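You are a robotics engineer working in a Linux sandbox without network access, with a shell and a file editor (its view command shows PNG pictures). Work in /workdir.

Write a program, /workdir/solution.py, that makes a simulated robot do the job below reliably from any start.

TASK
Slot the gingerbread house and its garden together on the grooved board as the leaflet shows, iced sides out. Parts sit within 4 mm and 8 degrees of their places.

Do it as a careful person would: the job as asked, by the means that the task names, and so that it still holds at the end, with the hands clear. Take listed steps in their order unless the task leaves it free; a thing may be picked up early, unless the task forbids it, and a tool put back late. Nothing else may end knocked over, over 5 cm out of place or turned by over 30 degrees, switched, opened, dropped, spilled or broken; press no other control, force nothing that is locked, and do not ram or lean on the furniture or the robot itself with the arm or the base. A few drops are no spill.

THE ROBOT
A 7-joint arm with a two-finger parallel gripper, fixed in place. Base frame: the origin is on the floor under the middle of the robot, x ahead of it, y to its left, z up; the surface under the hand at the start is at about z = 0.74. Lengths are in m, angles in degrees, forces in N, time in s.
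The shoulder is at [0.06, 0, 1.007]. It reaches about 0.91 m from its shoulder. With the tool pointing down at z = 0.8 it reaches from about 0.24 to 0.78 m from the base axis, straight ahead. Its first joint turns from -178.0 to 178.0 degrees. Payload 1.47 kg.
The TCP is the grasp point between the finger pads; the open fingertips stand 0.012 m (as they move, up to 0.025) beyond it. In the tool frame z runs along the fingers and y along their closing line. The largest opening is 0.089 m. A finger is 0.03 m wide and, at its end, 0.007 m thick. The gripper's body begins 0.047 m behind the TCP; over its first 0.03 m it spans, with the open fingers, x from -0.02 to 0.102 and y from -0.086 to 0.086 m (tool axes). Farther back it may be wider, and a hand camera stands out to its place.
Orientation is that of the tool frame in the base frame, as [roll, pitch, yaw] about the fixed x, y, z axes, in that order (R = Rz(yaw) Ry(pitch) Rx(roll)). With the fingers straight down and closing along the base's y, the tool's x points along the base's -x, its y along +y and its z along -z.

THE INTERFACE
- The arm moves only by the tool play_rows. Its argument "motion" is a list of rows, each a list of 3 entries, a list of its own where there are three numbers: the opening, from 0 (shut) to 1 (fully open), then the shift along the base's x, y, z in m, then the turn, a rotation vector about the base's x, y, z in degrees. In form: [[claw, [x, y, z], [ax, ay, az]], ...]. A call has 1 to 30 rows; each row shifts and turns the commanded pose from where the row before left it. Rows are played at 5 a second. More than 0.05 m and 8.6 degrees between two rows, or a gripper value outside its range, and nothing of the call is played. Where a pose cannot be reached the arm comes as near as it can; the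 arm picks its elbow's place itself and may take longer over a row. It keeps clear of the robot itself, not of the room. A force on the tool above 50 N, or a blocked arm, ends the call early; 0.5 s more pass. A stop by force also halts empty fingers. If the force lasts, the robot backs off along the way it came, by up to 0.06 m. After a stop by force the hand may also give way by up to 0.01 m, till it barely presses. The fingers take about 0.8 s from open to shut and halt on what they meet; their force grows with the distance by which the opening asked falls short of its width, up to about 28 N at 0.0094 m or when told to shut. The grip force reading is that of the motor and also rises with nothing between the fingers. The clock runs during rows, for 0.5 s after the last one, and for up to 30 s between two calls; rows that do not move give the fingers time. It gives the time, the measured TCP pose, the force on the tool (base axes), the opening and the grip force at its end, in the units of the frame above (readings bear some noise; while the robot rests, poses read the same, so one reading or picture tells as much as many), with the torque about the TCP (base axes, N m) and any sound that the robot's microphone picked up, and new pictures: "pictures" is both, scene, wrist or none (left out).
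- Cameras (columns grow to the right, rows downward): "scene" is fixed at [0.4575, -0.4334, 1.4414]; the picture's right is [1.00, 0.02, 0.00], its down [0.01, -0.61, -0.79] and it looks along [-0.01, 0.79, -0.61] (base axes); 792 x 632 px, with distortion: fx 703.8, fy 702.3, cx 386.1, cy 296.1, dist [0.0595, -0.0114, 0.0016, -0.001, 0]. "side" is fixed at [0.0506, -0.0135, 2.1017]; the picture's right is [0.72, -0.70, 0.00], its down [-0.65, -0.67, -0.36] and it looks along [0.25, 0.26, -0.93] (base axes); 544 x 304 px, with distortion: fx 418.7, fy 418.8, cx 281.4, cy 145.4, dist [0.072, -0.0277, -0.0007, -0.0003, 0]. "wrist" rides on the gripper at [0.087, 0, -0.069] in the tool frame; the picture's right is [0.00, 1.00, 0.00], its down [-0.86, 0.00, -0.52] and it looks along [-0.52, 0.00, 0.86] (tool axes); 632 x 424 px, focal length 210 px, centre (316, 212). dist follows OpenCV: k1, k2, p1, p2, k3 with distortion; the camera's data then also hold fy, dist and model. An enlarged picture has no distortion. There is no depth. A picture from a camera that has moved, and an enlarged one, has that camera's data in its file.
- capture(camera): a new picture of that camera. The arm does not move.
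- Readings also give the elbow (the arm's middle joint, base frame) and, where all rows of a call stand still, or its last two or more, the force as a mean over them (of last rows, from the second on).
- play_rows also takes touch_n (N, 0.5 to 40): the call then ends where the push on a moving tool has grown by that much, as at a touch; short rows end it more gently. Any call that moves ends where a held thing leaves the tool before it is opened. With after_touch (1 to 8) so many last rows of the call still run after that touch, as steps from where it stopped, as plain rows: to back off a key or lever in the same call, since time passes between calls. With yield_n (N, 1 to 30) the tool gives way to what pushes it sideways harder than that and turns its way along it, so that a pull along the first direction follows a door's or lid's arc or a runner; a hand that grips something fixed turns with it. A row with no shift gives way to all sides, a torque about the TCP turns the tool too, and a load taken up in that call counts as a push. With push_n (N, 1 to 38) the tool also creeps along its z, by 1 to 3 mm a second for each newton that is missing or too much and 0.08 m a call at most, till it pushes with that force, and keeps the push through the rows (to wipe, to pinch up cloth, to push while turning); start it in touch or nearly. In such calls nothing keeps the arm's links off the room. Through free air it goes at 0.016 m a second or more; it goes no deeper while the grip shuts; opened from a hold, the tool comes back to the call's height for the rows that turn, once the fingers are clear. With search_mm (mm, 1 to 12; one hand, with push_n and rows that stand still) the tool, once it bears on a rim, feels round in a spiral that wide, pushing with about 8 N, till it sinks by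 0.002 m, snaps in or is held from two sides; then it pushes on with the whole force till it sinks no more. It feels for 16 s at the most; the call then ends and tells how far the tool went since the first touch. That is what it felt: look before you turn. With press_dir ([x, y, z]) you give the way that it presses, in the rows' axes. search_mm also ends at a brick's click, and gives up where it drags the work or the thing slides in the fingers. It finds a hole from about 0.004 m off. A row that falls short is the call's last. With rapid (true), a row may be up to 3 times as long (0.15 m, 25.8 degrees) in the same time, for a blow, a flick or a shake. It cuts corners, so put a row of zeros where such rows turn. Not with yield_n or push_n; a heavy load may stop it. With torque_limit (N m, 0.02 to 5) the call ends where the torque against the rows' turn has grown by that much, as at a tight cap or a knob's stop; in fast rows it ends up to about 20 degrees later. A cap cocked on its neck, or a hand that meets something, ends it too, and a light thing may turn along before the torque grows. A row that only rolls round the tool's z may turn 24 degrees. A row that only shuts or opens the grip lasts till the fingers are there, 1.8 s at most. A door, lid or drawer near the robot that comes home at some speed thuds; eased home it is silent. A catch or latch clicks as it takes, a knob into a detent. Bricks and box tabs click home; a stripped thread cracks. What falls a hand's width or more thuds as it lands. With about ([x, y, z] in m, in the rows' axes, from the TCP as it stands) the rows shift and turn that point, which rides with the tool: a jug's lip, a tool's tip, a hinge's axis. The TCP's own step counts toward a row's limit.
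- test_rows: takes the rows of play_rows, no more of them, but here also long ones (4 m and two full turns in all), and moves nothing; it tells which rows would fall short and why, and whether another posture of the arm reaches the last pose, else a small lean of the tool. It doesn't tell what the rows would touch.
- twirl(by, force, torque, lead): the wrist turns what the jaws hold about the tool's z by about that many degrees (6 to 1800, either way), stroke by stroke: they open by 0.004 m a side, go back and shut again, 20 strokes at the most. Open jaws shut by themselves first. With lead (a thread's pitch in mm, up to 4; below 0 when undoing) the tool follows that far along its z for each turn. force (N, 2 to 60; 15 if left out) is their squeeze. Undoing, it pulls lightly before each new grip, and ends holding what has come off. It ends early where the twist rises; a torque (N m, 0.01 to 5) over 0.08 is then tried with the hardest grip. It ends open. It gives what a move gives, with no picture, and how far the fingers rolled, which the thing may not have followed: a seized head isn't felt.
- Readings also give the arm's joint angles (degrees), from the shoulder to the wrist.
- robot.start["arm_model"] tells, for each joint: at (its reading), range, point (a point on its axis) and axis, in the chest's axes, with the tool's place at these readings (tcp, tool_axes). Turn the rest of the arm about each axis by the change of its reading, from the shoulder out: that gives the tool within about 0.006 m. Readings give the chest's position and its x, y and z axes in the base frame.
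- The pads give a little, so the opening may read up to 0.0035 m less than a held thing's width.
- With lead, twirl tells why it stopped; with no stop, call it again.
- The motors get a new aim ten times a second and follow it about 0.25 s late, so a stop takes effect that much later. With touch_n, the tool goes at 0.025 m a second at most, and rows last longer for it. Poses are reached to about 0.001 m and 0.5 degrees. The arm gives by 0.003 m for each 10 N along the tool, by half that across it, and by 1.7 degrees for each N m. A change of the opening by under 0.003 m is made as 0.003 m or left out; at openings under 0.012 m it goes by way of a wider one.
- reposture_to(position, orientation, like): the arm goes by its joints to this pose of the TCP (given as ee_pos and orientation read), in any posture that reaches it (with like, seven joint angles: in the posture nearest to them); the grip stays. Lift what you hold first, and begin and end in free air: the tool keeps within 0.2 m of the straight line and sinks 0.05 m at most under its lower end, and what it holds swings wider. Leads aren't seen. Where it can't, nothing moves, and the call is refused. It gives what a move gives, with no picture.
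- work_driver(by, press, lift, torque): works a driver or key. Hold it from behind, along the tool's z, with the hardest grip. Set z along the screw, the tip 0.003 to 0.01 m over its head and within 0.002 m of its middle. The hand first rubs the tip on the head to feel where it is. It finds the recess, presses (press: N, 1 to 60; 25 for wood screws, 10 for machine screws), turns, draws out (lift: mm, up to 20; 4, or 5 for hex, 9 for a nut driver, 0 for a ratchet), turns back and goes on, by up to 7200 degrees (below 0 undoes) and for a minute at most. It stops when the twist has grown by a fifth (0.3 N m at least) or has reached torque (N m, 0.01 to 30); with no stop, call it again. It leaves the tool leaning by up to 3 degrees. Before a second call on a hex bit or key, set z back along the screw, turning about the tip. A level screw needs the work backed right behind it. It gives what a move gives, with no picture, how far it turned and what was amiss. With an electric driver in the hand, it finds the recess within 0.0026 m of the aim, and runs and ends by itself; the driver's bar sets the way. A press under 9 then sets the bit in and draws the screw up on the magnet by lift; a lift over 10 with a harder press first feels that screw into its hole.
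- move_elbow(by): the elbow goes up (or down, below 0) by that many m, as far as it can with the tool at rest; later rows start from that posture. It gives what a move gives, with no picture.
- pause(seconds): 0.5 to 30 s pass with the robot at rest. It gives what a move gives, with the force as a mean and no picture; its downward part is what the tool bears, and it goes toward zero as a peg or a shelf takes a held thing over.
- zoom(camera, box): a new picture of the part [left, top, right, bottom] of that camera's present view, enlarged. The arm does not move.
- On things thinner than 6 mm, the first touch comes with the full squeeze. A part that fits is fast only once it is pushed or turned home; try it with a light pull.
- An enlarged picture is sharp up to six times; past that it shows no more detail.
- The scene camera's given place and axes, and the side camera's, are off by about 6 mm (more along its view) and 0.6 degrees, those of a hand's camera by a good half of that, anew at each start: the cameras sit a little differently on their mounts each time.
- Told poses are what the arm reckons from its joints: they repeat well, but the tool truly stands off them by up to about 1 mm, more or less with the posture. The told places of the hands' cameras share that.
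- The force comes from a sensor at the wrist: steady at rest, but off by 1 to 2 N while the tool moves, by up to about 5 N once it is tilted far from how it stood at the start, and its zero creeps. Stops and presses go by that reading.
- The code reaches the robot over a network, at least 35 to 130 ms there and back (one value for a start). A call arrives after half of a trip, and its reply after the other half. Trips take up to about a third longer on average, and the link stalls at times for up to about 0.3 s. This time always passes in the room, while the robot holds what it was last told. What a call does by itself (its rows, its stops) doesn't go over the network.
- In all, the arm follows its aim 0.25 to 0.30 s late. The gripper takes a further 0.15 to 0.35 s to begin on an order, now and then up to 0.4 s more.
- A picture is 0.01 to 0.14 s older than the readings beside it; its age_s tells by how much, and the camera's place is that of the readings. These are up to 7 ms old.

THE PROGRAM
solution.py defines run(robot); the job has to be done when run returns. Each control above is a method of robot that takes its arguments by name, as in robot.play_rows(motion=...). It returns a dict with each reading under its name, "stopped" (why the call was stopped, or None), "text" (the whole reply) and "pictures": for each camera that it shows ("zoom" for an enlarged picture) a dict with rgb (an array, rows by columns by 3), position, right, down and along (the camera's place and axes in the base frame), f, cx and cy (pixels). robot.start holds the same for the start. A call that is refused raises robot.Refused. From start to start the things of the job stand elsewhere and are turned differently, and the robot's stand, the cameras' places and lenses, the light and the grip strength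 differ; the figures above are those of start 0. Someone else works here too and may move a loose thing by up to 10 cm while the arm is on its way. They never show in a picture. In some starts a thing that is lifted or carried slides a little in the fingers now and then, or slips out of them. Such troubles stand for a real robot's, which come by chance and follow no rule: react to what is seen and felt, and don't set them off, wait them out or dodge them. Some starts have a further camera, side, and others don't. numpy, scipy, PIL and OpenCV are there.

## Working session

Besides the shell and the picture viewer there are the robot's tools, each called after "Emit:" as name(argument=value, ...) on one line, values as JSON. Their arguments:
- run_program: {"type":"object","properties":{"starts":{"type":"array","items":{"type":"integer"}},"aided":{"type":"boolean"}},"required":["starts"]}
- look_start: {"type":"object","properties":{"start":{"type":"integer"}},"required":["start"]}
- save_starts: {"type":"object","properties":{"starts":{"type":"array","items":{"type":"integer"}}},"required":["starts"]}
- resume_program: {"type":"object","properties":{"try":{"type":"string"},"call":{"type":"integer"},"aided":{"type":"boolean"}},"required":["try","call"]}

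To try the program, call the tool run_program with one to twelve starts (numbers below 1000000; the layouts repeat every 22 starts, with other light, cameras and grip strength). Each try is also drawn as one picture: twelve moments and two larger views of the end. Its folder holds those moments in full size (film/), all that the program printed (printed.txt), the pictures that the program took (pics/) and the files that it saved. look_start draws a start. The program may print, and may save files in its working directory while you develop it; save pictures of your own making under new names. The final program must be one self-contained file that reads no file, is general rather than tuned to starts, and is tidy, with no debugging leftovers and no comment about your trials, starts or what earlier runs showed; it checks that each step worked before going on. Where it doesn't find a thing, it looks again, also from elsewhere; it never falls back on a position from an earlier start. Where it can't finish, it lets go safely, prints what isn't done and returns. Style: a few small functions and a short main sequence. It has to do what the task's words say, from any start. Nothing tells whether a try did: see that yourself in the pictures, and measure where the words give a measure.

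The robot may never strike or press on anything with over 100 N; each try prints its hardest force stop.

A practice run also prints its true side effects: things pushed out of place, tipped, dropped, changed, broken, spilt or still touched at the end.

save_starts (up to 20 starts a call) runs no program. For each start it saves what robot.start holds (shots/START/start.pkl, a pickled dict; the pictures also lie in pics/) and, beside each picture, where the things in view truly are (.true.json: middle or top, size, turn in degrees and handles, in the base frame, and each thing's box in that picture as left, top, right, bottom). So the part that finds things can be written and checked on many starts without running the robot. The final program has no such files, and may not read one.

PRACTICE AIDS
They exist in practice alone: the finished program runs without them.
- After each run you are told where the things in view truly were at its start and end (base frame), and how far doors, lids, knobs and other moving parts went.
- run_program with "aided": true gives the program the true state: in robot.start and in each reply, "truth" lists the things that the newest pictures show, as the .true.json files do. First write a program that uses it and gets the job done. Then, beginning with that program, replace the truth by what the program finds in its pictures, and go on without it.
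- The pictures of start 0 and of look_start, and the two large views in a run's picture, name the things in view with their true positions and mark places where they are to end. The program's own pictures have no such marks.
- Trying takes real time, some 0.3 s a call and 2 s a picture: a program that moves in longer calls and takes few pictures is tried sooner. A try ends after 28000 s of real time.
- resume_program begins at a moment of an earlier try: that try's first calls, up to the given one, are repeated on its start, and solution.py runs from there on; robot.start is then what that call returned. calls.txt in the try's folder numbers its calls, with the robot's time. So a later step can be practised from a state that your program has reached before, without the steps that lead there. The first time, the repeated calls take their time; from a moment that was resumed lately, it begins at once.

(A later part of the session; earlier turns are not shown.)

```bash
cd /workdir && ls && awk 'length>120' src/*.py | head && wc -l src/*.py && cat mk.sh
```

```text
arm0.py
cal3_told.pkl
cal3_tool.pkl
chk.py
dev.log
dev.py
ed.py
exp.py
fit_board.py
fit_parts.py
fitdev.py
hook.py
hook_more.py
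lg.py
lib_dev.py
main.py
mk.sh
ov.py
phys.py
pics
rect_parts.py
runs
shots
show.py
solution.py
src
src_v1
start0
t_adv.py
t_cal.py
t_chain.py
t_f.py
t_first.py
t_id.py
t_loc.py
t_off.py
t_plan.py
t_rev.py
t_search.py
t_survey.py
t_v.py
t_v2.py
t_wb.py
x_seat.py
  216 src/a_model.py
  367 src/b_vision.py
  232 src/c_arm.py
  246 src/d_table.py
  328 src/e_plan.py
  289 src/f_job.py
 1678 total
cat src/*.py hook.py hook_more.py > solution.py; echo "_DROPS=${1:-dict()}" >> solution.py
```

```bash
cd /workdir && cat src/f_job.py
```

```text
# ---------------------------------------------------------------- taking and placing

Job = collections.namedtuple('Job', 'part place depth')
SLIDE = 26                              # how far a part may have slid down between the fingers


def approach(table, job, away_from):
    """Brings the open hand over a part. Gives the grip, the tool's pose for it and the spot that it suits, or None."""
    arm, part = table.arm, job.part
    for _ in range(4):
        arm.untwist()
        move = plan(table, *job, away_from)
        if move is None:
            return None
        grip, start, spot = move
        seen_at, arm.opening = part.pose, grip.opening
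        table.go_to(shifted(start, HOVER * upward(start)))
        if table.track(part) and max(apart(seen_at, part.pose)) < 6:
            return grip, part.pose @ inv(seen_at) @ start, spot
    raise Mishap('it could not be measured')


def take(arm, part, grip, start):
    """Grips the part and lifts it out of its groove."""
    up = upward(start)
    if reach_for(arm, grip, start, up):
        arm.set_jaws(max(0, grip.width - (4 if part.kind == 'chimney' else 9)))    # no harder, since gingerbread dents
        if arm.gripping and arm.width < grip.width + 2:
            slack = inv(arm.hand.pose) @ start
            part.parent, part.local = arm.hand, shifted(inv(grip.tool), slack[:3, 3] * (1, 0, 1))
            part.missed, arm.load = [], True
            return arm.move(shifted(arm.aim, 14 * up), step=4)
        arm.set_jaws(grip.opening)
    part.missed.append(grip)
    arm.glide(shifted(start, HOVER * up))
    raise Mishap('it could not be gripped')


def reach_for(arm, grip, start, up):
    """Brings the open fingers round a part. Tells whether nothing was in their way."""
    if not grip.edgewise:
        return arm.glide(start, step=5, touch_n=4)
    growth = start[:3, 2] * (tip_at(grip.width) - tip_at(arm.width))            # the fingers lengthen as they shut
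    arm.glide(shifted(start, 11 * up + growth), step=5)
    arm.glide(shifted(start, -2.5 * up + growth), step=0.7, touch_n=3, settle=0)
    short = (arm.hand.pose - start)[:3, 3] @ up - growth @ up
    arm.move(shifted(arm.hand.pose, 0.8 * up - growth))
    return short < 3


def carry(table, part, grip, spot):
    """Brings the held part over a spot, no higher than the things on the way ask for, and measures it there."""
    arm = table.arm
    for looks_left in (3, 2, 1, 0):
        seen_at = pose_of(spot)
        above = raised(seen_at @ inv(part.local), spot.depth + 30)
        pivot = moved(part.local, part.middle * grip.edgewise)
        cloud = table.cloud(above, part, radius=900)
        things = cKDTree(cloud)
        for height in np.arange(max(arm.aim[2, 3], above[2, 3]), 1100, 15):
            way = crossing(arm.aim, above, height, pivot)
            points = np.vstack([moved(tool @ part.local, part.cloud[::4]) for tool in way])
            if (points[:, 2].min() > TABLE_Z + 30 and things.query(points, distance_upper_bound=22)[0].min() > 22
                    and all(clearance(tool, arm.width, cloud) > 20 for tool in way)):
                break
        arm.travel(above, height, pivot)
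        if grip.edgewise:                       # a part may swing between pads that hold only its edges
            tool = arm.hand.pose
            met = fit([arm.look()], table.things, {arm.hand: (2, 0, 2, 0, 5, 0)}, (14, 7, 3))[part]
            held, arm.hand.local = part.pose, tool
            if met > 0.5:
                part.hand_over(arm.hand, held)
        if not (spot.parent and looks_left) or table.track(spot.parent) and max(apart(seen_at, pose_of(spot))) < 6:
            return


def seat(arm, part, grip, spot):
    """Lowers the part by touch, trying again a little aside where it catches. Tells whether it went in."""
    home = pose_of(spot)
    goal, pivot = home @ inv(part.local), part.local[:3, 3]
    short = lambda: arm.hand.pose[2, 3] - goal[2, 3]
    asides = [(0, 0), (-2.5, 0), (2.5, 0), (0, 1.5), (0, -1.5), (0, 0)]
    slide, force = SLIDE, 4
    if grip.edgewise:                           # such a hold is less exact, and bears less
        asides[1:1], slide, force = [(0, y) for y in (3, -3, 6, -6)], 6, 2.5
    arm.glide(raised(goal, spot.depth + 25), pivot, step=4, settle=0)
    highest = 0
    for aside in asides:
        target = shifted(goal, home[:3, :2] @ aside * (1, 1, 0))
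        arm.move(raised(target, arm.aim[2, 3] - goal[2, 3]), settle=0, touch_n=force)
        arm.glide(raised(target, -3), pivot, step=force / 2, touch_n=force, settle=0)
        if 1.5 < short() < slide and spot.depth >= GROOVE and not grip.edgewise:
            arm.press([arm.aim] * 12, 6, yield_n=1.5)                           # the chamfers guide it in
        highest = max(highest, short())
        if short() < slide and (short() < max(2.5, highest - 4) or spot.depth != GROOVE):
            break
        arm.move(raised(arm.hand.pose, 2.5), step=3)
    return short() < slide


def lay_roof(arm, roof, home):
    """Lets a roof that stands in the hooks lean on the inner finger, and draws that finger to the ridge."""
    arm.set_jaws(22)
    arm.move(raised(arm.aim, max(0, TIP - 22 - moved(roof.local, roof.cloud)[:, 2].min())), step=4)
    tips = moved(arm.aim, [(x, y, TIP) for x in (-16, 16) for y in (-11, 11)])
    tips = moved(inv(home @ pose(y=THICK / 2, rx=45)), tips)
    inner = tips[tips[:, 1] > tips[:, 1].mean()]
    tip = inner[inner[:, 2].argmin()]
    arm.move(shifted(arm.aim, (home @ pose(rx=45))[:3, 1:3] @ (np.array([55, 60]) - tip[1:])), step=3)


def in_place(table, job):
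    part, home = job.part, table.board.pose @ job.place
    return part in table.things and part.parent is not table.arm.hand and any(
        norm(moved(home - part.pose, part.middle)) < 3.5 and apart(home @ turn, part.pose)[1] < 6
        for turn in alike(part))


def nudge(table, job):
    """Pushes a roof that lies too far along the ridge back by its end. False if that is not how the part lies."""
    arm, part, home = table.arm, job.part, table.board.pose @ job.place
    along = moved(inv(home) @ part.pose, part.middle)[0]
    if part.kind != 'roof' or abs(along) < 2 or not in_place(table, job._replace(place=job.place @ pose(along))):
        return False
    beside = home @ pose(*part.middle, rx=45) @ pose(math.copysign(85, along), 0, TIP - 8)
    goal = min((beside @ pose(rz=roll) @ DOWN for roll in (0, 180)), key=lambda tool: abs(posture(tool)[1]))
    start = shifted(goal, home[:3, 0] * (along + math.copysign(6, along)))
    arm.opening = 0
    table.go_to(raised(start, HOVER))
    if arm.glide(start, step=5, touch_n=3):
        arm.glide(goal, step=1, touch_n=3)
        part.hand_over(table.board, shifted(part.pose, -along * home[:3, 0]))
    arm.through([within_reach(raised(start, z), (0, 0, TIP)) for z in (0, HOVER)])
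    check(table, job)
    return True


def drag(table, job):
    """Slides a part that lies where it cannot be gripped out into the open. False if there is no way to."""
    arm, part = table.arm, job.part
    move = plan_drag(table, part)
    if move is None:
        return False
    start, end = move
    part.dragged.append((part.pose, end))
    arm.opening = 10
    back = -HOVER * start[:3, 2]
    table.go_to(shifted(start, back))
    if arm.glide(start, step=5, touch_n=3) and not arm.glide(raised(start, -22), step=2, touch_n=3, settle=0):
        arm.press(line(arm.aim, shifted(arm.aim, moved(end - part.pose, part.middle) * (1.1, 1.1, 0)), 3), 4)
        part.hand_over(None, end)
    arm.through([raised(arm.aim, 8), shifted(arm.aim, 8 * UP + back)])
    part.missed = []
    recover(table, job)
    return True


def shift_part(table, job, away_from=None):
    """Moves a part to its place, or a step nearer to that, and looks whether it stays. False if it has no grip."""
    arm, part = table.arm, job.part
    move = approach(table, job, away_from)
    if move is None:
        return False
    grip, start, spot = move
    origin = Spot(part.parent, part.local, max(GROOVE, job.depth * (part.parent is table.board)))
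    take(arm, part, grip, start)
    for spot in spot, origin:                   # a part that does not go in is put back
        carry(table, part, grip, spot)
        if seat(arm, part, grip, spot):
            break
    rest, arm.load = left_at(part, spot), False
    part.hand_over(arm.hand, pose_of(spot))
    if part.kind == 'roof' and spot.depth == HOOKED:
        rest = table.board.pose @ job.place
        lay_roof(arm, part, rest)
    else:
        arm.set_jaws(min(grip.opening, grip.width + 12))
    part.hand_over(spot.parent, rest)
    arm.glide(raised(arm.aim, 55), step=5)
    check(table, job)
    nudge(table, job)
    return True


def check(table, job):
    if not table.confirm(job.part):
        recover(table, job)


def recover(table, job):
    """Finds a part that has gone astray, and the parts that it has knocked on its way."""
    part = job.part
    path = [moved(part.pose, part.middle)]
    views = table.locate(part, table.board.pose @ job.place)
    path.append(moved(part.pose, part.middle))
    near = {other: other.pose for other in table.parts(part)
            if norm((path - other.pose[:3, 3])[:, :2], axis=1).min() < 200}
    table.review(near, views)
    for other, before in near.items():          # of two with one outline, the knocked one stays near where it stood
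        if other.kind == part.kind and apart(before, part.pose)[0] < apart(before, other.pose)[0]:
            part.parent, part.local, other.parent, other.local = other.parent, other.local, part.parent, part.local


def let_go(table):
    """Sets down by touch, on the bare table, whatever is still held, and lifts the open hand clear."""
    arm = table.arm
    for part in table.family(arm.hand)[1:]:
        if arm.load:
            arm.load = False
            for place in free_places(table, part)[:1]:
                over = from_polar(*to_polar(pose(*place))[:2], *to_polar(arm.aim)[2:])
                arm.through(arm.route(arm.aim, over, table.top() + 150))
            arm.glide(raised(arm.aim, TABLE_Z - arm.aim[2, 3]), step=5, touch_n=4)
        arm.set_jaws(arm.width + 14)
        part.hand_over(None, part.pose)
    arm.glide(raised(arm.aim, 60))
    arm.opening = 30


def attempt(action, table, job, *details):
    """Does something with a part, and finds the part again if that goes wrong. False if it could not be begun."""
    try:
        return action(table, job, *details)
    except Mishap as mishap:
        print(f'Looking for the {job.part.name}: {mishap}.')
        let_go(table)
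        recover(table, job)
        return True


def make_room(table, part, at, jobs):
    """Clears away one of these jobs' parts that is out of its rack and close to a part at a pose, the last first."""
    shadow = cKDTree(moved(at, part.cloud)[:, :2])
    close = [job for job in jobs[::-1] if job.part.parent in (None, table.board)
             and not (job.part.kind == part.kind == 'roof' and in_place(table, job))
             and shadow.query(moved(job.part.pose, job.part.cloud)[:, :2])[0].min() < 20 and can_lift(table, job.part)]
    return any(attempt(shift_part, table, job, moved(at, part.middle)) for job in close)


def advance(table, earlier, job, later):
    """Makes one move toward getting a part to its place; with none to make, looks at the part again."""
    part, free = job.part, can_lift(table, job.part)
    if not (attempt(nudge, table, job)
            or make_room(table, part, table.board.pose @ job.place, later)
            or free and attempt(shift_part, table, job)
            or make_room(table, part, part.pose, later)
            or attempt(drag, table, job)
            or not free and attempt(shift_part, table, job)
            or make_room(table, part, part.pose, earlier)):
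        part.missed = []
        recover(table, job)


def build(table, jobs):
    """Works on the first part that is not at its place, until a last look shows them all there."""
    tries = collections.Counter()
    while True:
        first = next((i for i, job in enumerate(jobs) if not in_place(table, job)), None)
        if first is None:
            table.review([job.part for job in jobs], table.look_round(table.board.pose[:3, 3], None, 160))
            if all(in_place(table, job) for job in jobs):
                return
            continue
        job = jobs[first]
        tries[first] += 1
        if tries[first] > 16:
            raise Trouble(f'the {job.part.name} would not stay at its place')
        advance(table, jobs[:first], job, jobs[first + 1:])
        if in_place(table, job):
            job.part.hand_over(table.board, table.board.pose @ job.place)


def allot(table):
    """Gives each step its part, the nearer of two that are alike first."""
    spare = sorted(table.things, key=lambda thing: to_polar(thing.pose)[1])
    return [Job(spare.pop([thing.name for thing in spare].index(name)), place, depth) for name, place, depth in STEPS]


def run(robot):
    table, jobs = Table(Arm(robot)), []
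    try:
        table.survey()
        jobs = allot(table)
        build(table, jobs)
    except (Trouble, Mishap, robot.Refused) as trouble:
        left = [job.part.name for job in jobs if not in_place(table, job)] if jobs else ['all parts']
        print(f'Stopped: {trouble}. Not in place: {", ".join(left)}.')
        with contextlib.suppress(robot.Refused):
            let_go(table)
```

```bash
cd /workdir && cat hook.py hook_more.py && sh mk.sh '(0.33,0,12)' && python -c "import ast;ast.parse(open('solution.py').read())" && cat chk.py lg.py
```

```text
# ==== dev hook
import pickle as _pickle
_LOG=open('dev.log','w'); _LOOKS=[]; _T={}; _CALLS=[]
def say(*a):
    print(*a,file=_LOG,flush=True)
def _r(v,n=1): return '['+' '.join('%.*f'%(n,x) for x in np.ravel(v))+']'
def _six(P): return _r(np.r_[P[:3,3],turn_between(np.eye(4),P)])
class _Proxy:
    def __init__(s,r): s.r=r; s.start=r.start; s.Refused=r.Refused; s.n=0; s.truth=r.start.get('truth') or []
    def __getattr__(s,name):
        f=getattr(s.r,name)
        def g(**k):
            rep=f(**k); s.n+=1; s.last=rep
            _CALLS.append((s.n,name,k,{a:b for a,b in rep.items() if a not in('pictures','truth')}))
            if rep.get('truth') and rep.get('pictures'): s.truth=rep['truth']
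            if name=='play_rows':
                t=rep['text']
                odd=[l for l in t.splitlines() if any(w in l for w in ('sound','fell short','left','heard'))]
                if odd or (rep['stopped'] and 'as much as was asked' not in rep['stopped']): say('   !',s.n,str(rep['stopped'])[:90],[o[:60] for o in odd if 'stopped' not in o],'t',rep['time_s'])
            for cam,p in (rep.get('pictures') or {}).items():
                t=_T.get('table')
                if t:
                    al=t.things+[t.arm.hand]
                    _LOOKS.append(dict(n=s.n,cam=k.get('camera'),key=cam,meta={a:b for a,b in p.items() if a!='rgb'},hand=t.arm.hand.pose,width=t.arm.width,stage=_T.get('stage'),part=t.things.index(_T['part']) if _T.get('part') in t.things else None,
                        cams={a:b.local for a,b in t.arm.cameras.items()},things=[(x.name,al.index(x.parent) if x.parent in al else None,x.local) for x in t.things],slack=[x.slack for x in t.things],room=(t.corners,t.walls),truth=rep.get('truth')))
            return rep
        return g
def _mid(part):
    c=np.vstack([s.reshape(-1,3) for g in part.solids.values() for s in g]); return (c.min(0)+c.max(0))/2
def _true(part,P=None):
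    P=part.pose if P is None else P
    m=moved(P,_mid(part)); c=[t for t in _T['robot'].truth if t['name'].endswith(part.name)]
    if not c: return 'no truth'
    t=min(c,key=lambda t:norm(np.array(t['centre'])*1e3-m))
    y=math.degrees(math.atan2(P[1,0],P[0,0]))
    return 'true-est %s yaw %.0f tilt %s'%(_r(P[:3,:3].T@(np.array(t['centre'])*1e3-m)),(t['yaw']-y+180)%360-180,t['tilt'])
def _wrap(name,before=None,after=None,owner=None):
    f=getattr(owner,name) if owner else globals()[name]
    def g(*a,**k):
        if before: before(*a,**k)
        r=f(*a,**k)
        if after: after(r,*a,**k)
        return r
    setattr(owner,name,g) if owner else globals().__setitem__(name,g)
def _stage(n):
    def b(*a,**k): _T['stage']=n
    return b
def _n(): return _T['robot'].n
def _tilt(T): return round(math.degrees(math.acos(-T[2,2].clip(-1,1))))
_wrap('survey',lambda t:_T.__setitem__('table',t),lambda r,t:say('survey n=%d board'%_n(),_six(t.board.pose)),Table)
_wrap('recognise',None,lambda r,t,root,*a: say('  recognise',root.name,r,_r(root.pose[:3,3])) if not r or _T.get('stage') else None,Table)
def _build_b(t,job,away=None):
    part,place,_=job
    _T['stage']='take'
    if _T.get('part') is not part: _T['part']=part; _T['k']=[s[1] is place for s in STEPS].index(True); say('== %s n=%d'%(part.name,_n()))
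def _placed_a(r,t,job,away=None):
    part,place,_=job
    if r: say('  in place' if away is None else '  CLEARED',in_place(t,job),_six(inv(t.board.pose@place@pose(*part.middle))@part.pose@pose(*part.middle)))
_wrap('shift_part',_build_b,_placed_a)
_wrap('plan_drag',None,lambda r,t,part: say('  drag tilt',_tilt(r[0]),_r((r[1]-part.pose)[:3,3],0)) if r else say('  no drag'))
_wrap('review',lambda t,parts,v:(say('  review n=%d'%_n(),len(parts)),_T.__setitem__('stage','review')),None,Table)
_wrap('plan',None,lambda r,t,part,*a: say('  no plan') if r is None else say('  plan %s%d > %s %d depth %d'%('E' if r[0].edgewise else 'F',_tilt(r[1]),r[2].parent and r[2].parent.name,_tilt(pose_of(r[2])@r[0].tool),r[2].depth)))
_wrap('take',_stage('take'),lambda r,arm,part,grip,*a: say('  held n=%d w %.1f/%.1f'%(_n(),arm.width,grip.width)))
_wrap('reach_for',None,lambda r,arm,grip,start,up: say('  reach n=%d'%_n(),r,_r((inv(start)@arm.hand.pose)[:3,3])) if grip.edgewise or not r else None)
def _measure_a(r,t,thing,*a): say('  measure n=%d'%_n(),thing.name,'%.2f'%r,_true(thing) if not thing.grooves else _true(_T['part']))
_wrap('measure',None,_measure_a,Table)
_wrap('locate',lambda *a:_T.__setitem__('stage','locate'),None,Table)
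_wrap('identify',None,lambda r,t,part,pl,g: say('  identify n=%d'%_n(),part.name,r,'%.2f'%_T['share'],_r(pl,0),_r(part.pose[:3,3],0),'normal',_r(part.pose[:3,1],2),_true(part)),Table)
_wrap('iced_behind',None,lambda r,*a: say('  iced %.3f'%r))
_wrap('reposture',lambda a:say('  REPOSTURE',_r(a.joints,0)),lambda r,a:say('  >',_r(a.joints,0)),Arm)
_wrap('explain',None,lambda r,*a:_T.__setitem__('share',r[0]),Table)
_wrap('carry',_stage('carry'))
def _seat_b(arm,part,grip,spot): _T['stage']='seat'; _T['home']=pose_of(spot)
_wrap('seat',_seat_b,lambda *a:_T.__setitem__('stage','placed'))
def _glide_a(r,arm,*a,**k):
    if k.get('touch_n') and _T.get('stage')=='seat':
        say('  touch' if not r else '  no touch','n=%d'%_n(),_six(inv(_T['home'])@_T['part'].pose))
_wrap('glide',None,_glide_a,Arm)
_wrap('press',None,lambda r,arm,*a,**k: say('  pressed',_six(inv(_T['home'])@_T['part'].pose)) if _T['stage']=='seat' else None,Arm)
_travel=Arm.travel
def _travel_drop(arm,goal,height,pivot=(0,0,TIP)):
    if _T.get('stage')=='carry' and _DROPS.get(_T['k']):
        f=_DROPS.pop(_T['k']); way=arm.route(arm.aim,goal,height,pivot)
        way=[p for a,b in zip([arm.aim]+way,way) for p in line(a,b,45)]; i=max(1,int(f*len(way)))
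        arm.through(way[:i],settle=0); w=arm.opening; arm.load=None; arm.opening=arm.width+10
        arm.through(way[i:i+4],settle=0); arm.set_jaws(w); say('  LET FALL at',_r(arm.hand.pose[:3,3],0))
        raise Mishap('let fall')
    return _travel(arm,goal,height,pivot)
Arm.travel=_travel_drop
_run=run
def run(robot):
    _T['robot']=p=_Proxy(robot)
    global _DROPS
    if isinstance(_DROPS,tuple):
        g=np.random.default_rng(int(abs(sum(robot.start['ee_pos']))*1e5+_DROPS[0]*1000)); _DROPS={k:round(g.uniform(.15,.9),2) for k in range(*_DROPS[1:]) if g.random()<_DROPS[0]}; say('drops',_DROPS)
    try: _run(p)
    finally:
        _pickle.dump(dict(looks=_LOOKS,calls=_CALLS,start={k:v for k,v in robot.start.items() if k!='pictures'}),open('looks.pkl','wb'))
_SKEW={}
_entries=entries
def entries(table,part,place,depth):
    return _entries(table,part,place,depth) if _T.get('k') not in _SKEW else [s._replace(local=shifted(s.local,place[:3,0]*_SKEW[_T['k']])) for s in _entries(table,part,place,depth)]
def _off(t,job): return _r(moved(inv(t.board.pose@job.place)@job.part.pose,job.part.middle)-job.part.middle)
_wrap('nudge',lambda t,j:_T.__setitem__('off',_off(t,j)),lambda r,t,j: say('  NUDGED n=%d'%_n(),_T['off'],'>',_off(t,j)) if r else None)
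"""lines: start, board x y yaw, then x y of fence dog wall roof door fence short tall wall roof window chimney (mm)"""
from dev import *
names='fence,dog,wall,roof,door gable,fence,short tree,tall tree,wall,roof,window gable,chimney'.split(',')
for l in sys.stdin:
    v=list(map(float,l.split()))
    if not v: continue
    P=moved(inv(pose(v[1],v[2],0,rz=v[3])),np.insert(np.reshape(v[4:],(12,2)),2,0,1))
    e=[min(norm((moved(pl,mid(make_part(n,pose())))-p)[:2]) for m,pl,_ in STEPS if m==n) for n,p in zip(names,P)]
    print(int(v[0]),'worst %.1f (%s)'%(max(e),names[np.argmax(e)]),np.round(e,1))
"""short digest of a run's dev.log: only the parts where something was unusual"""
import sys,re,glob
for d in sorted(sum([glob.glob('/workdir/runs/%s*'%a) for a in sys.argv[1:]],[])):
    blocks=open(d+'/dev.log').read().split('== ')[1:]; print(d.split('/')[-1],len(blocks),'parts'); offs=[]
    for b in blocks:
        L=[l for l in b.splitlines() if not ('REPOSTURE' in l or l.startswith('  > ') or 'left the tool' in l and 'row 3' in l and b.startswith('chimney'))]; b='\n'.join(L)
        low=[float(m) for m in re.findall(r'measure n=\d+ [a-z ]+ (0\.\d+)',b)]
        plain=b.count('plan ')==1 and b.count('touch')==1 and 'place True' in b and 'identify' not in b and '!' not in b and min(low,default=0)>0.48 and low[-1]>0.72
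        if plain: offs.append('%.0f(%.2f)'%(max(map(abs,map(float,re.search(r'place True \[(\S+) (\S+) (\S+)',b).groups()))),low[-1]))
        else:
            b=b.replace('true-est ','').replace('measure ','m ').replace(' n=',' #').replace('\n  ',' | ').replace('.0 ',' ').replace('identify','\n  id').replace('| plan','\n  plan')
            b=re.sub(r'(m #\d+) [a-z ]+? (0\.\d+)',r'\1 \2',b)
            b=re.sub(r'(\| (touch #\d+|pressed) \[[^]]*\] ){5,}',lambda m:'| touch x%d last %s'%(m[0].count('touch'),m[1][2:]),b)
            b=re.sub(r'\| (m #\d+ 0\.[6-9]\d) \[-?[01](\.\d)? -?[01](\.\d)? -?[01](\.\d)?\] yaw -?(0|1|179|180) tilt \d+ ','',b)
            b=re.sub(r'stopped in row \d+: the held thing left the tool[^[]*','LEFT ',b); b=re.sub(r' t \d+\.?\d* ',' ',b); b=re.sub(r'(place True) \[.*?\]',r'\1',b)
            print('==',b[:3000])
    print('   plain offsets',*offs)
```

```bash
cd /workdir && cat src/a_model.py src/c_arm.py
```

```text
"""Builds the gingerbread house and its garden on the grooved board, in the leaflet's order.

Lengths are in mm and angles in degrees; poses are 4 x 4 matrices. A part's frame has its origin
in the middle of its foot, x along it, z up and the iced side toward -y.
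"""
import collections
import contextlib
import functools
import heapq
import itertools
import math

import cv2
import numpy as np
from numpy.linalg import inv, norm
from scipy.optimize import least_squares
from scipy.spatial import cKDTree
from scipy.spatial.transform import Rotation


# ---------------------------------------------------------------- geometry

def pose(x=0, y=0, z=0, rx=0, ry=0, rz=0):
    matrix = np.eye(4)
    matrix[:3, :3] = Rotation.from_euler('xyz', [rx, ry, rz], degrees=True).as_matrix()
    matrix[:3, 3] = x, y, z
    return matrix


def moved(matrix, points):
    return np.asarray(points, float) @ matrix[:3, :3].T + matrix[:3, 3]


def shifted(matrix, shift):
    """The pose, or poses, shifted along the base's axes."""
    matrix = matrix.copy()
    matrix[..., :3, 3] += shift
    return matrix


def raised(matrix, height):
    return shifted(matrix, (0, 0, height))


def turn_between(a, b):
    return Rotation.from_matrix(b[:3, :3] @ a[:3, :3].T).as_rotvec(degrees=True)


def turned(matrix, turn, pivot):
    """The pose turned by a rotation vector about a point of the base frame."""
    spin = np.eye(4)
    spin[:3, :3] = Rotation.from_rotvec(turn, degrees=True).as_matrix()
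    spin[:3, 3] = pivot - spin[:3, :3] @ pivot
    return spin @ matrix


def apart(a, b):
    return norm(b[:3, 3] - a[:3, 3]), norm(turn_between(a, b))


def line(a, b, step):
    """Poses from a (left out) to b, at most step mm and 8 degrees apart."""
    shift, turn = b[:3, 3] - a[:3, 3], turn_between(a, b)
    count = max(1, math.ceil(max(norm(shift) / step, norm(turn) / min(8, step))))
    return [shifted(turned(a, turn * t, a[:3, 3]), shift * t) for t in np.arange(1, count + 1) / count]


def prism(outline, low, high, axis=1):
    outline = np.array(outline, float)
    return np.stack([np.insert(outline, axis, low, 1), np.insert(outline, axis, high, 1)])


def box(x0, x1, y0, y1, z0, z1):
    return prism([(x0, y0), (x1, y0), (x1, y1), (x0, y1)], z0, z1, axis=2)


def mirrored(half):
    return half + [(-x, z) for x, z in half[::-1] if x]


def oblong(x, y):
    return [(-x, y), (-x, -y), (x, -y), (x, y), (-x, y)]


def inside(outline, spacing):
    """A grid of points within a flat outline."""
    outline = np.float32(outline)
    spans = (np.arange(low + spacing / 2, high, spacing) for low, high in zip(outline.min(0), outline.max(0)))
    points = [p for p in itertools.product(*spans) if cv2.pointPolygonTest(outline, np.float32(p), False) > 0]
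    return np.reshape(points, (-1, 2))


def skin(solid, spacing):
    """Points spread over the surface of a prism."""
    axis = np.argmax(np.abs(solid[1, 0] - solid[0, 0]))
    flat, (low, high) = np.delete(solid[0], axis, 1), solid[:, 0, axis]
    rim = np.vstack([np.linspace(a, b, int(norm(b - a) // spacing) + 1, endpoint=False)
                     for a, b in zip(flat, np.roll(flat, -1, 0))])
    levels = np.linspace(low, high, max(2, round((high - low) / spacing)))
    return np.vstack([*prism(inside(flat, spacing), low, high, axis), *(np.insert(rim, axis, v, 1) for v in levels)])


# ---------------------------------------------------------------- the kit

THICK = 7
OUTLINES = {
    'gable': mirrored([(62, 0), (62, 56.5), (76.7, 76), (70.6, 82.2), (62, 73.5), (48.3, 87), (46.2, 84.5),
                       (46.2, 40), (37.8, 40), (37.8, 97.4), (0, 135)]),
    'wall': mirrored([(37.8, 0), (37.8, 41), (46.2, 41), (46.2, 0), (65, 0), (65, 78)]),
    'roof': mirrored([(70, 0), (70, 85)]),
    'short tree': mirrored([(33, 0), (33, 10), (22, 34), (26, 34), (15, 66), (6.2, 66), (4.2, 63), (4.2, 33)]),
    'tall tree': mirrored([(0, 34), (4.2, 34), (4.2, 0), (33, 0), (33, 10), (22, 34), (26, 34), (15, 66), (18, 66),
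                           (0, 98)]),
    'fence': mirrored([(32, 0), (32, 30), (24, 38), (16, 30), (8, 38), (0, 30)]),
    'dog': [(-28, 0), (28, 0), (28, 10), (16, 10), (16, 36), (31, 39), (32, 49), (23, 50), (19, 60), (13, 51), (7, 37),
            (-15, 35), (-22, 49), (-28, 46), (-23, 28), (-27, 10)],
    'chimney': mirrored([(0, 14), (14, 0), (18, 0), (18, 42)]),
}
ONE_SIDED = ('gable', 'wall', 'roof')                   # the kinds that are iced on one face only
RACKS = ((315, 53.0, ('fence', 'short tree', 'tall tree', 'wall', 'roof', 'window gable')),    # length, pitch, contents
         (275, 56.25, ('fence', 'dog', 'wall', 'roof', 'door gable')))
GROOVES = ((-45, 67, 63, [(-27, 27)]), (-45, -17, 63, [(-27, 27)]),             # x, y, end stops, rails
           (98, 45, 34, [(-30, -9), (9, 30)]), (100, -50, 29, [(-27, 27)]),
           (-105, -80, 33, [(-27, 27)]), (15, -80, 33, [(-27, 27)]))
HOUSE = pose(-45, 25)
HOOK = (61.7, 72.6)                     # the notch of a gable in which a roof's lower edge rests
TABLE_Z = 740
FLAT = (3, 3, 0, 0, 0, 2)               # likely errors (x, y, z, rx, ry, rz) of a thing that stands on the table,
RACKED = (0.5, 0.5, 0, 2, 0, 0.5)       # of a part as it came in its rack,
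LOOSE = (5, 1.5, 1.5, 3, 2, 1.5)        # and of a part that has been handled


class Thing:
    """Prisms by colour, at a pose that rides with a parent; surround is a line on the bare table round it."""

    def __init__(self, name, solids, local, parent=None, surround=(), spacing=6):
        self.name, self.solids, self.local, self.parent, self.surround = name, solids, local, parent, surround
        self.points = {colour: np.vstack([skin(s, spacing) for s in group]) for colour, group in solids.items()}
        self.cloud = np.vstack([np.zeros((0, 3)), *self.points.values()])
        self.slack, self.grooves = FLAT, []

    @property
    def pose(self):
        return self.local if self.parent is None else self.parent.pose @ self.local

    def hand_over(self, parent, at):
        self.parent, self.local = parent, at if parent is None else inv(parent.pose) @ at


def make_part(name, local, parent=None):
    kind = 'gable' if 'gable' in name else name
    half = 12 if kind == 'chimney' else THICK / 2
    solids = {'brown': [prism(OUTLINES[kind], -half, half)]}
    if kind == 'chimney':
        solids['icing'] = [box(-17, 17, -11, 11, 42, 43.5)]
    part = Thing(name, solids, local, parent, oblong(30, 24))
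    part.kind, part.slack = kind, RACKED if parent else FLAT
    part.middle = np.array([0, 0, np.max(OUTLINES[kind], 0)[1] / 2])
    part.span = 150 + 2 * part.middle[2]            # how much a close picture of it shows
    part.missed = []                    # grips that failed where it now lies
    part.dragged = []                   # from where to where it was meant to be slid
    return part


def flattened(part, at):
    """The pose that a part takes when it comes to lie flat on the table."""
    axes = at[:3, :3].T if part.kind == 'chimney' else at[:3, 1:2].T
    turn = Rotation.align_vectors([(0, 0, 1)], [max((*axes, *-axes), key=lambda axis: axis[2])])[0]
    at = turned(at, turn.as_rotvec(degrees=True), moved(at, part.middle))
    return raised(at, TABLE_Z - moved(at, part.cloud)[:, 2].min())


def settle(part, holders):
    """Takes a part's measured pose as sure, and the part to rest on the table or a holder where it all but does."""
    part.slack, flat = (*(1.5 - 1.2 * np.abs(part.pose[2, :3])), 0.3, 0.3, 0.3), flattened(part, part.pose)
    if norm(moved(flat - part.pose, part.middle)) < 3 and apart(flat, part.pose)[1] < 8:
        return part.hand_over(None, flat)
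    foot = min(moved(part.pose, part.cloud), key=lambda point: point[2])
    below = [holder for holder in holders if (np.abs(moved(inv(holder.pose), foot)) < holder.cloud.max(0))[:2].all()]
    for level in [holder.pose[2, 3] for holder in below] + [TABLE_Z]:
        if -6 < foot[2] - level < 3:
            return part.hand_over(part.parent, raised(part.pose, level - foot[2]))


def rail(side, gap, width, height):
    section = (0, 0), (width, 0), (width, height), (2, height), (0, height - 2.6)
    return np.add(section, (gap, 0)) * (side, 1)


def make_board():
    rails = []
    for (x, y, stop, spans), side in itertools.product(GROOVES, (1, -1)):
        rails += [prism(rail(side, 4, 4, 8.8) + (y, 0), x + a, x + b, axis=0) for a, b in spans]
        rails.append(prism(rail(side, stop, 4, 7) + (x, 0), y - 6, y + 6))
    plate = mirrored([(145, -100), (150, -95), (150, 95), (145, 100)])
    solids = {'green': rails, 'white': [prism(plate, -8, 0, axis=2)]}
    board = Thing('board', solids, pose(z=TABLE_Z + 10), surround=oblong(162, 112), spacing=10)
    board.grooves = [(pose(x, y), stop) for x, y, stop, _ in GROOVES]
    return board


def make_rack(length, pitch, names):
    places = pitch * (np.arange(len(names)) - (len(names) - 1) / 2)
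    rails = [prism(rail(side, 4.5, 5, 12) + (y, 0), -50, 50, axis=0) for y in places for side in (1, -1)]
    solids = {'wood': [box(-55, 55, -length / 2, length / 2, -7, 0), *rails]}
    rack = Thing('rack', solids, pose(z=TABLE_Z + 8), surround=oblong(80, length / 2 + 12), spacing=10)
    rack.grooves = [(pose(y=y), 100) for y in places]
    return [rack] + [make_part(name, pose(y=y), rack) for y, name in zip(places, names)]


def make_leaflet():
    sheet = prism([(0, 0), (2, 0), (143, 265), (141, 265)], -210, 210, axis=0)
    surround = [(-230, 30), (-230, -15), (0, -15), (230, -15), (230, 30)]
    return Thing('leaflet', {'white': [sheet]}, pose(z=TABLE_Z), surround=surround, spacing=15)


# ---------------------------------------------------------------- the arm

SHOULDER = np.array([60, 0, 1007])
STRETCH = 632                           # the most that is asked of the arm, from shoulder to wrist
OPEN, TIP = 89, 24.5                    # the jaws' largest opening; shut fingertips beyond the TCP
HOVER = 55                              # how far over a grip the hand looks at a part
DOWN, UP = pose(rx=180), np.array([0, 0, 1])


class Trouble(Exception):
    """The job cannot go on."""


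class Mishap(Exception):
    """A move went wrong, and may be tried again."""


def tip_at(opening):
    """How far the fingertips stand beyond the TCP; they swing on an arc."""
    return math.sqrt(52 ** 2 - (opening / 2 - 10) ** 2) - 27


def hand_boxes(opening):
    """The hand as boxes (x0, x1, y0, y1, z0, z1) in the tool frame; the last two are its camera."""
    half, tip, link = opening / 2, tip_at(opening), 55 + 0.35 * opening
    finger = [(-16, 16, half, half + 7, tip - 40, tip), (-8, 8, half + 7, half + 14, -14, tip - 10),
              (-14, 14, half, half + 17, -47, -14)]
    return np.array(finger + [(x0, x1, -y1, -y0, z0, z1) for x0, x1, y0, y1, z0, z1 in finger] + [
        (-7, 7, -link, link, -65, -38), (-27, 27, -53, 53, -70, -48), (-38, 38, -53, 53, -150, -70),
        (-58, -35, -20, 20, -120, -82), (-45, 45, -45, 45, -300, -150),
        (37, 90, -7, 7, -135, -90), (76, 110, -13, 13, -100, -66)])


def posture(tools):
    """How far the arm is stretched, and how far its last joint is rolled, at these poses."""
    x, y, z = np.einsum('...i,...ij->j...', tools[..., :3, 3] - 247 * tools[..., :3, 2] - SHOULDER, tools[..., :3, :3])
    return np.hypot(z, np.hypot(x, y) - 76), np.degrees(np.arctan2(y, x))


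def hang(tool, opening):
    """How far the hand's lowest point lies under the TCP."""
    boxes = hand_boxes(opening)
    return -np.minimum(boxes[:, ::2] * tool[2, :3], boxes[:, 1::2] * tool[2, :3]).sum(1).min()


def clearance(tool, opening, cloud, floor=TABLE_Z):
    """The gap, up to 30, between the hand or the wrist joint and the nearest of the points, or the table."""
    low, high = hand_boxes(opening).T.reshape(3, 2, -1, 1).swapaxes(0, 1)
    x, y, z = points = tool[:3, :3].T @ (cloud - tool[:3, 3]).T
    near = points.compress((np.abs(x - 25) < 115) & (np.abs(y) < 116) & (np.abs(z + 140) < 195), axis=1)[:, None]
    gap = norm(near - near.clip(low, high), axis=0).min(initial=30)
    roll = math.radians(posture(tool)[1])
    wrist = np.array([-76 * math.cos(roll), -76 * math.sin(roll), -247])
    wrist_gap = norm(points - wrist[:, None], axis=0).min(initial=moved(tool, wrist)[2] - TABLE_Z) - 58
    return min(gap, wrist_gap, tool[2, 3] - hang(tool, opening) - floor)


def upward(tool):
    """The direction that is most nearly up and square to the fingers' closing line."""
    up = np.cross(tool[:3, 1], np.cross(UP, tool[:3, 1]))
    return up / norm(up)


def way_up(tool, up=UP):
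    """A pose, and those on the way out from it: first in this direction, then straight up."""
    return [shifted(tool, min(step, HOVER) * up + max(step - HOVER, 0) * UP) for step in range(0, 170, 12)]


def within_reach(tool, pivot):
    """The pose, leant toward the robot about a point of the tool frame as far as the reach needs."""
    pivot = moved(tool, pivot)
    axis = np.cross(pivot - SHOULDER, UP)
    for _ in range(120):
        if posture(tool)[0] <= STRETCH:
            break
        tool = turned(tool, 0.5 * axis / norm(axis), pivot)
    return tool


def to_polar(tool):
    """Bearing, radius and height of a pose, with its roll and its two leans as seen from the first joint."""
    x, y, z = tool[:3, 3] - SHOULDER * (1, 1, 0)
    bearing = math.degrees(math.atan2(y, x))
    axes = (pose(rz=-bearing) @ tool @ DOWN)[:3, :3]
    return np.array([bearing, math.hypot(x, y), z, *Rotation.from_matrix(axes).as_euler('zyx', degrees=True)])


def from_polar(bearing, radius, z, roll=0, lean_in=0, lean_aside=0):
    return (pose(*SHOULDER[:2], rz=bearing) @ pose(radius, 0, z, rx=lean_aside) @ pose(ry=lean_in) @ pose(rz=roll)
            @ DOWN)


def crossing(start, end, height, pivot):
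    """A straight way from above one pose to above another, on which the hand never rolls past its stop."""
    a, b = to_polar(start), to_polar(end)
    count = math.ceil(max(norm((end - start)[:2, 3]) / 30, *np.abs(b - a)[3:] / (7, 5, 5), 1))
    poses = []
    for t in np.linspace(0, 1, count + 1):
        bearing, radius = to_polar(shifted(start, (end - start)[:3, 3] * t))[:2]
        radius = max(radius, min(a[1], b[1], 450))
        poses.append(within_reach(from_polar(bearing, radius, height, *(a + (b - a) * t)[3:]), pivot))
    return poses


def rows_through(start, poses, opening):
    """The rows of a motion through the poses, rounded as the robot takes them, and the poses that they lead to."""
    rows, aims = [], [start]
    for goal in poses:
        shift, turn = (goal - aims[-1])[:3, 3].round(1), turn_between(aims[-1], goal).round(1)
        rows.append([round(opening / OPEN, 2), (shift / 1000).tolist(), turn.tolist()])
        aims.append(shifted(turned(aims[-1], turn, aims[-1][:3, 3]), shift))
    return rows, aims


class Arm:
    """Moves the hand, keeps track of the pose it was last told to take, and takes the pictures."""

    def __init__(self, robot):
        self.robot, self.opening = robot, 30
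        self.load = False               # whether it carries something
        self.hand = Thing('hand', {}, np.eye(4))
        self.take(robot.start)
        self.aim = self.hand.pose
        pictures = robot.start['pictures']
        self.cameras = {'wrist': Camera(pictures['wrist'], self.aim), 'scene': Camera(pictures['scene'], np.eye(4))}

    def take(self, reading):
        self.hand.local = pose(*np.multiply(reading['ee_pos'], 1000), *reading['orientation'])
        self.width, self.joints = reading['width'] * 1000, reading['joint angles']
        self.gripping = self.width > 3 and reading['grasp_force'] > 2

    def follow(self, poses, settle=2, **options):
        """Goes through the poses. Returns False if something stopped the hand on the way."""
        poses = list(poses)
        poses += [poses[-1] if poses else self.aim] * settle
        for first in range(0, len(poses), 30):
            rows, aims = rows_through(self.aim, poses[first:first + 30], self.opening)
            reading = self.robot.play_rows(motion=rows, **options)
            self.take(reading)
            self.aim = aims[-1]
            stopped = reading['stopped'] or 'out of reach' * ('out of reach' in reading['text'])
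            if 'line' in stopped:
                passed = [p for a, b in zip(aims, aims[1:]) for p in line(a, b, 0.25)]
                self.aim = min(passed, key=lambda p: sum(apart(p, self.hand.pose)))
            elif stopped:
                self.aim = self.hand.pose
            if self.load and not self.gripping:
                self.load = False
                raise Mishap('it slipped out of the fingers')
            if stopped:
                return False
        return True

    def move(self, goal, step=10, **options):
        return self.follow(line(self.aim, goal, step), **options)

    def press(self, poses, force, **options):
        """Goes through the poses, at whatever height keeps up a downward force."""
        self.follow(poses, settle=0, push_n=force, press_dir=[0, 0, -1], **options)
        self.aim = raised(self.hand.pose, -0.55 * force)                        # the arm gives by that much

    def set_jaws(self, opening):
        self.opening = min(opening, OPEN)
        if not self.follow([], settle=3):
            self.follow([], settle=3)

    def glide(self, goal, pivot=(0, 0, TIP), step=10, **options):
        """A straight move, leaning where the reach needs it."""
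        return self.through([within_reach(stop, pivot) for stop in line(self.aim, goal, step)], **options)

    def through(self, stops, **options):
        return self.follow([p for a, b in zip([self.aim] + stops, stops) for p in line(a, b, 45)], **options)

    def route(self, start, goal, height, pivot=(0, 0, TIP)):
        """Up to the height, across, and down to the goal."""
        height = max(height, start[2, 3], goal[2, 3])
        up, down = ([within_reach(stop, pivot) for stop in line(end, raised(end, height - end[2, 3]), 30)]
                    for end in (start, goal))
        return up + crossing(start, goal, height, pivot)[1:-1] + down[::-1] + [within_reach(goal, pivot)]

    def travel(self, goal, height, pivot=(0, 0, TIP)):
        if not self.through(self.route(self.aim, goal, height, pivot)):
            self.reposture()
            if not self.through(self.route(self.aim, goal, height, pivot)):
                raise Mishap('the hand was stopped on its way')
        drift = (self.hand.pose - self.aim)[:3, 3]                              # the reckoning is put right by it
        self.aim = shifted(self.aim, drift - 0.75 * drift.clip(-1, 1))

    def can_go(self, first, second):
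        """Whether the arm can get to one pose and from there to another."""
        stops = [self.route(a, b, max(a[2, 3], b[2, 3]) + 60) for a, b in ((self.aim, first), (first, second))]
        poses = [way[int(i)] for way in stops for i in np.linspace(0, len(way) - 1, 15)]
        return 'would fall short' not in self.robot.test_rows(motion=rows_through(self.aim, poses, self.opening)[0])

    def reposture(self):
        """Goes high up and brings the arm back to its usual posture, as far as that can be done."""
        bearing, _, height, roll = to_polar(self.aim)[:4]
        goal = from_polar(bearing, 490, max(height, 1080), np.clip(roll, -150, 150))
        angles = Rotation.from_matrix(goal[:3, :3]).as_euler('xyz', degrees=True)
        if not self.through(self.route(self.aim, goal, 1080)):
            with contextlib.suppress(self.robot.Refused):
                self.take(self.robot.move_elbow(by=0.3))
            self.through(self.route(self.aim, goal, 1080))
        with contextlib.suppress(self.robot.Refused):
            self.take(self.robot.reposture_to(position=(goal[:3, 3] / 1000).tolist(), orientation=angles.tolist(),
                                              like=[bearing, 0, 0, 110, 0, 50, -roll]))
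            self.aim = self.hand.pose

    def untwist(self):
        """Puts the posture right, should a move have flipped the wrist or swung the shoulder round."""
        if abs(self.joints[4]) > 90 or self.joints[5] < -20 or abs(self.joints[2]) > 100:
            self.reposture()

    def view(self, camera, picture):
        blockers = [moved(self.hand.pose, box(*limits)) for limits in hand_boxes(self.width)]
        if camera == 'wrist':
            return View(picture, self.cameras[camera], self.hand.pose, blockers[:-2])
        return View(picture, self.cameras[camera], np.eye(4), blockers)

    def look(self, camera='wrist'):
        return self.view(camera, self.robot.capture(camera=camera)['pictures'][camera])

    def look_closely(self, camera, point, span):
        """An enlarged picture that shows span mm round the point, as far as the camera's view goes."""
        whole = self.view(camera, self.robot.start['pictures'][camera])
        middle = whole.project(np.eye(4), point)
        size = whole.size * np.clip(span * whole.focal[1] / norm(point - whole.pose[:3, 3]) / whole.size[1], 1 / 6, 0.9)
        corner = np.clip(middle - size / 2, 0, whole.size - size)
        limits = [int(value) for value in (*corner, *(corner + size))]
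        return self.view(camera, self.robot.zoom(camera=camera, box=limits)['pictures']['zoom'])
```

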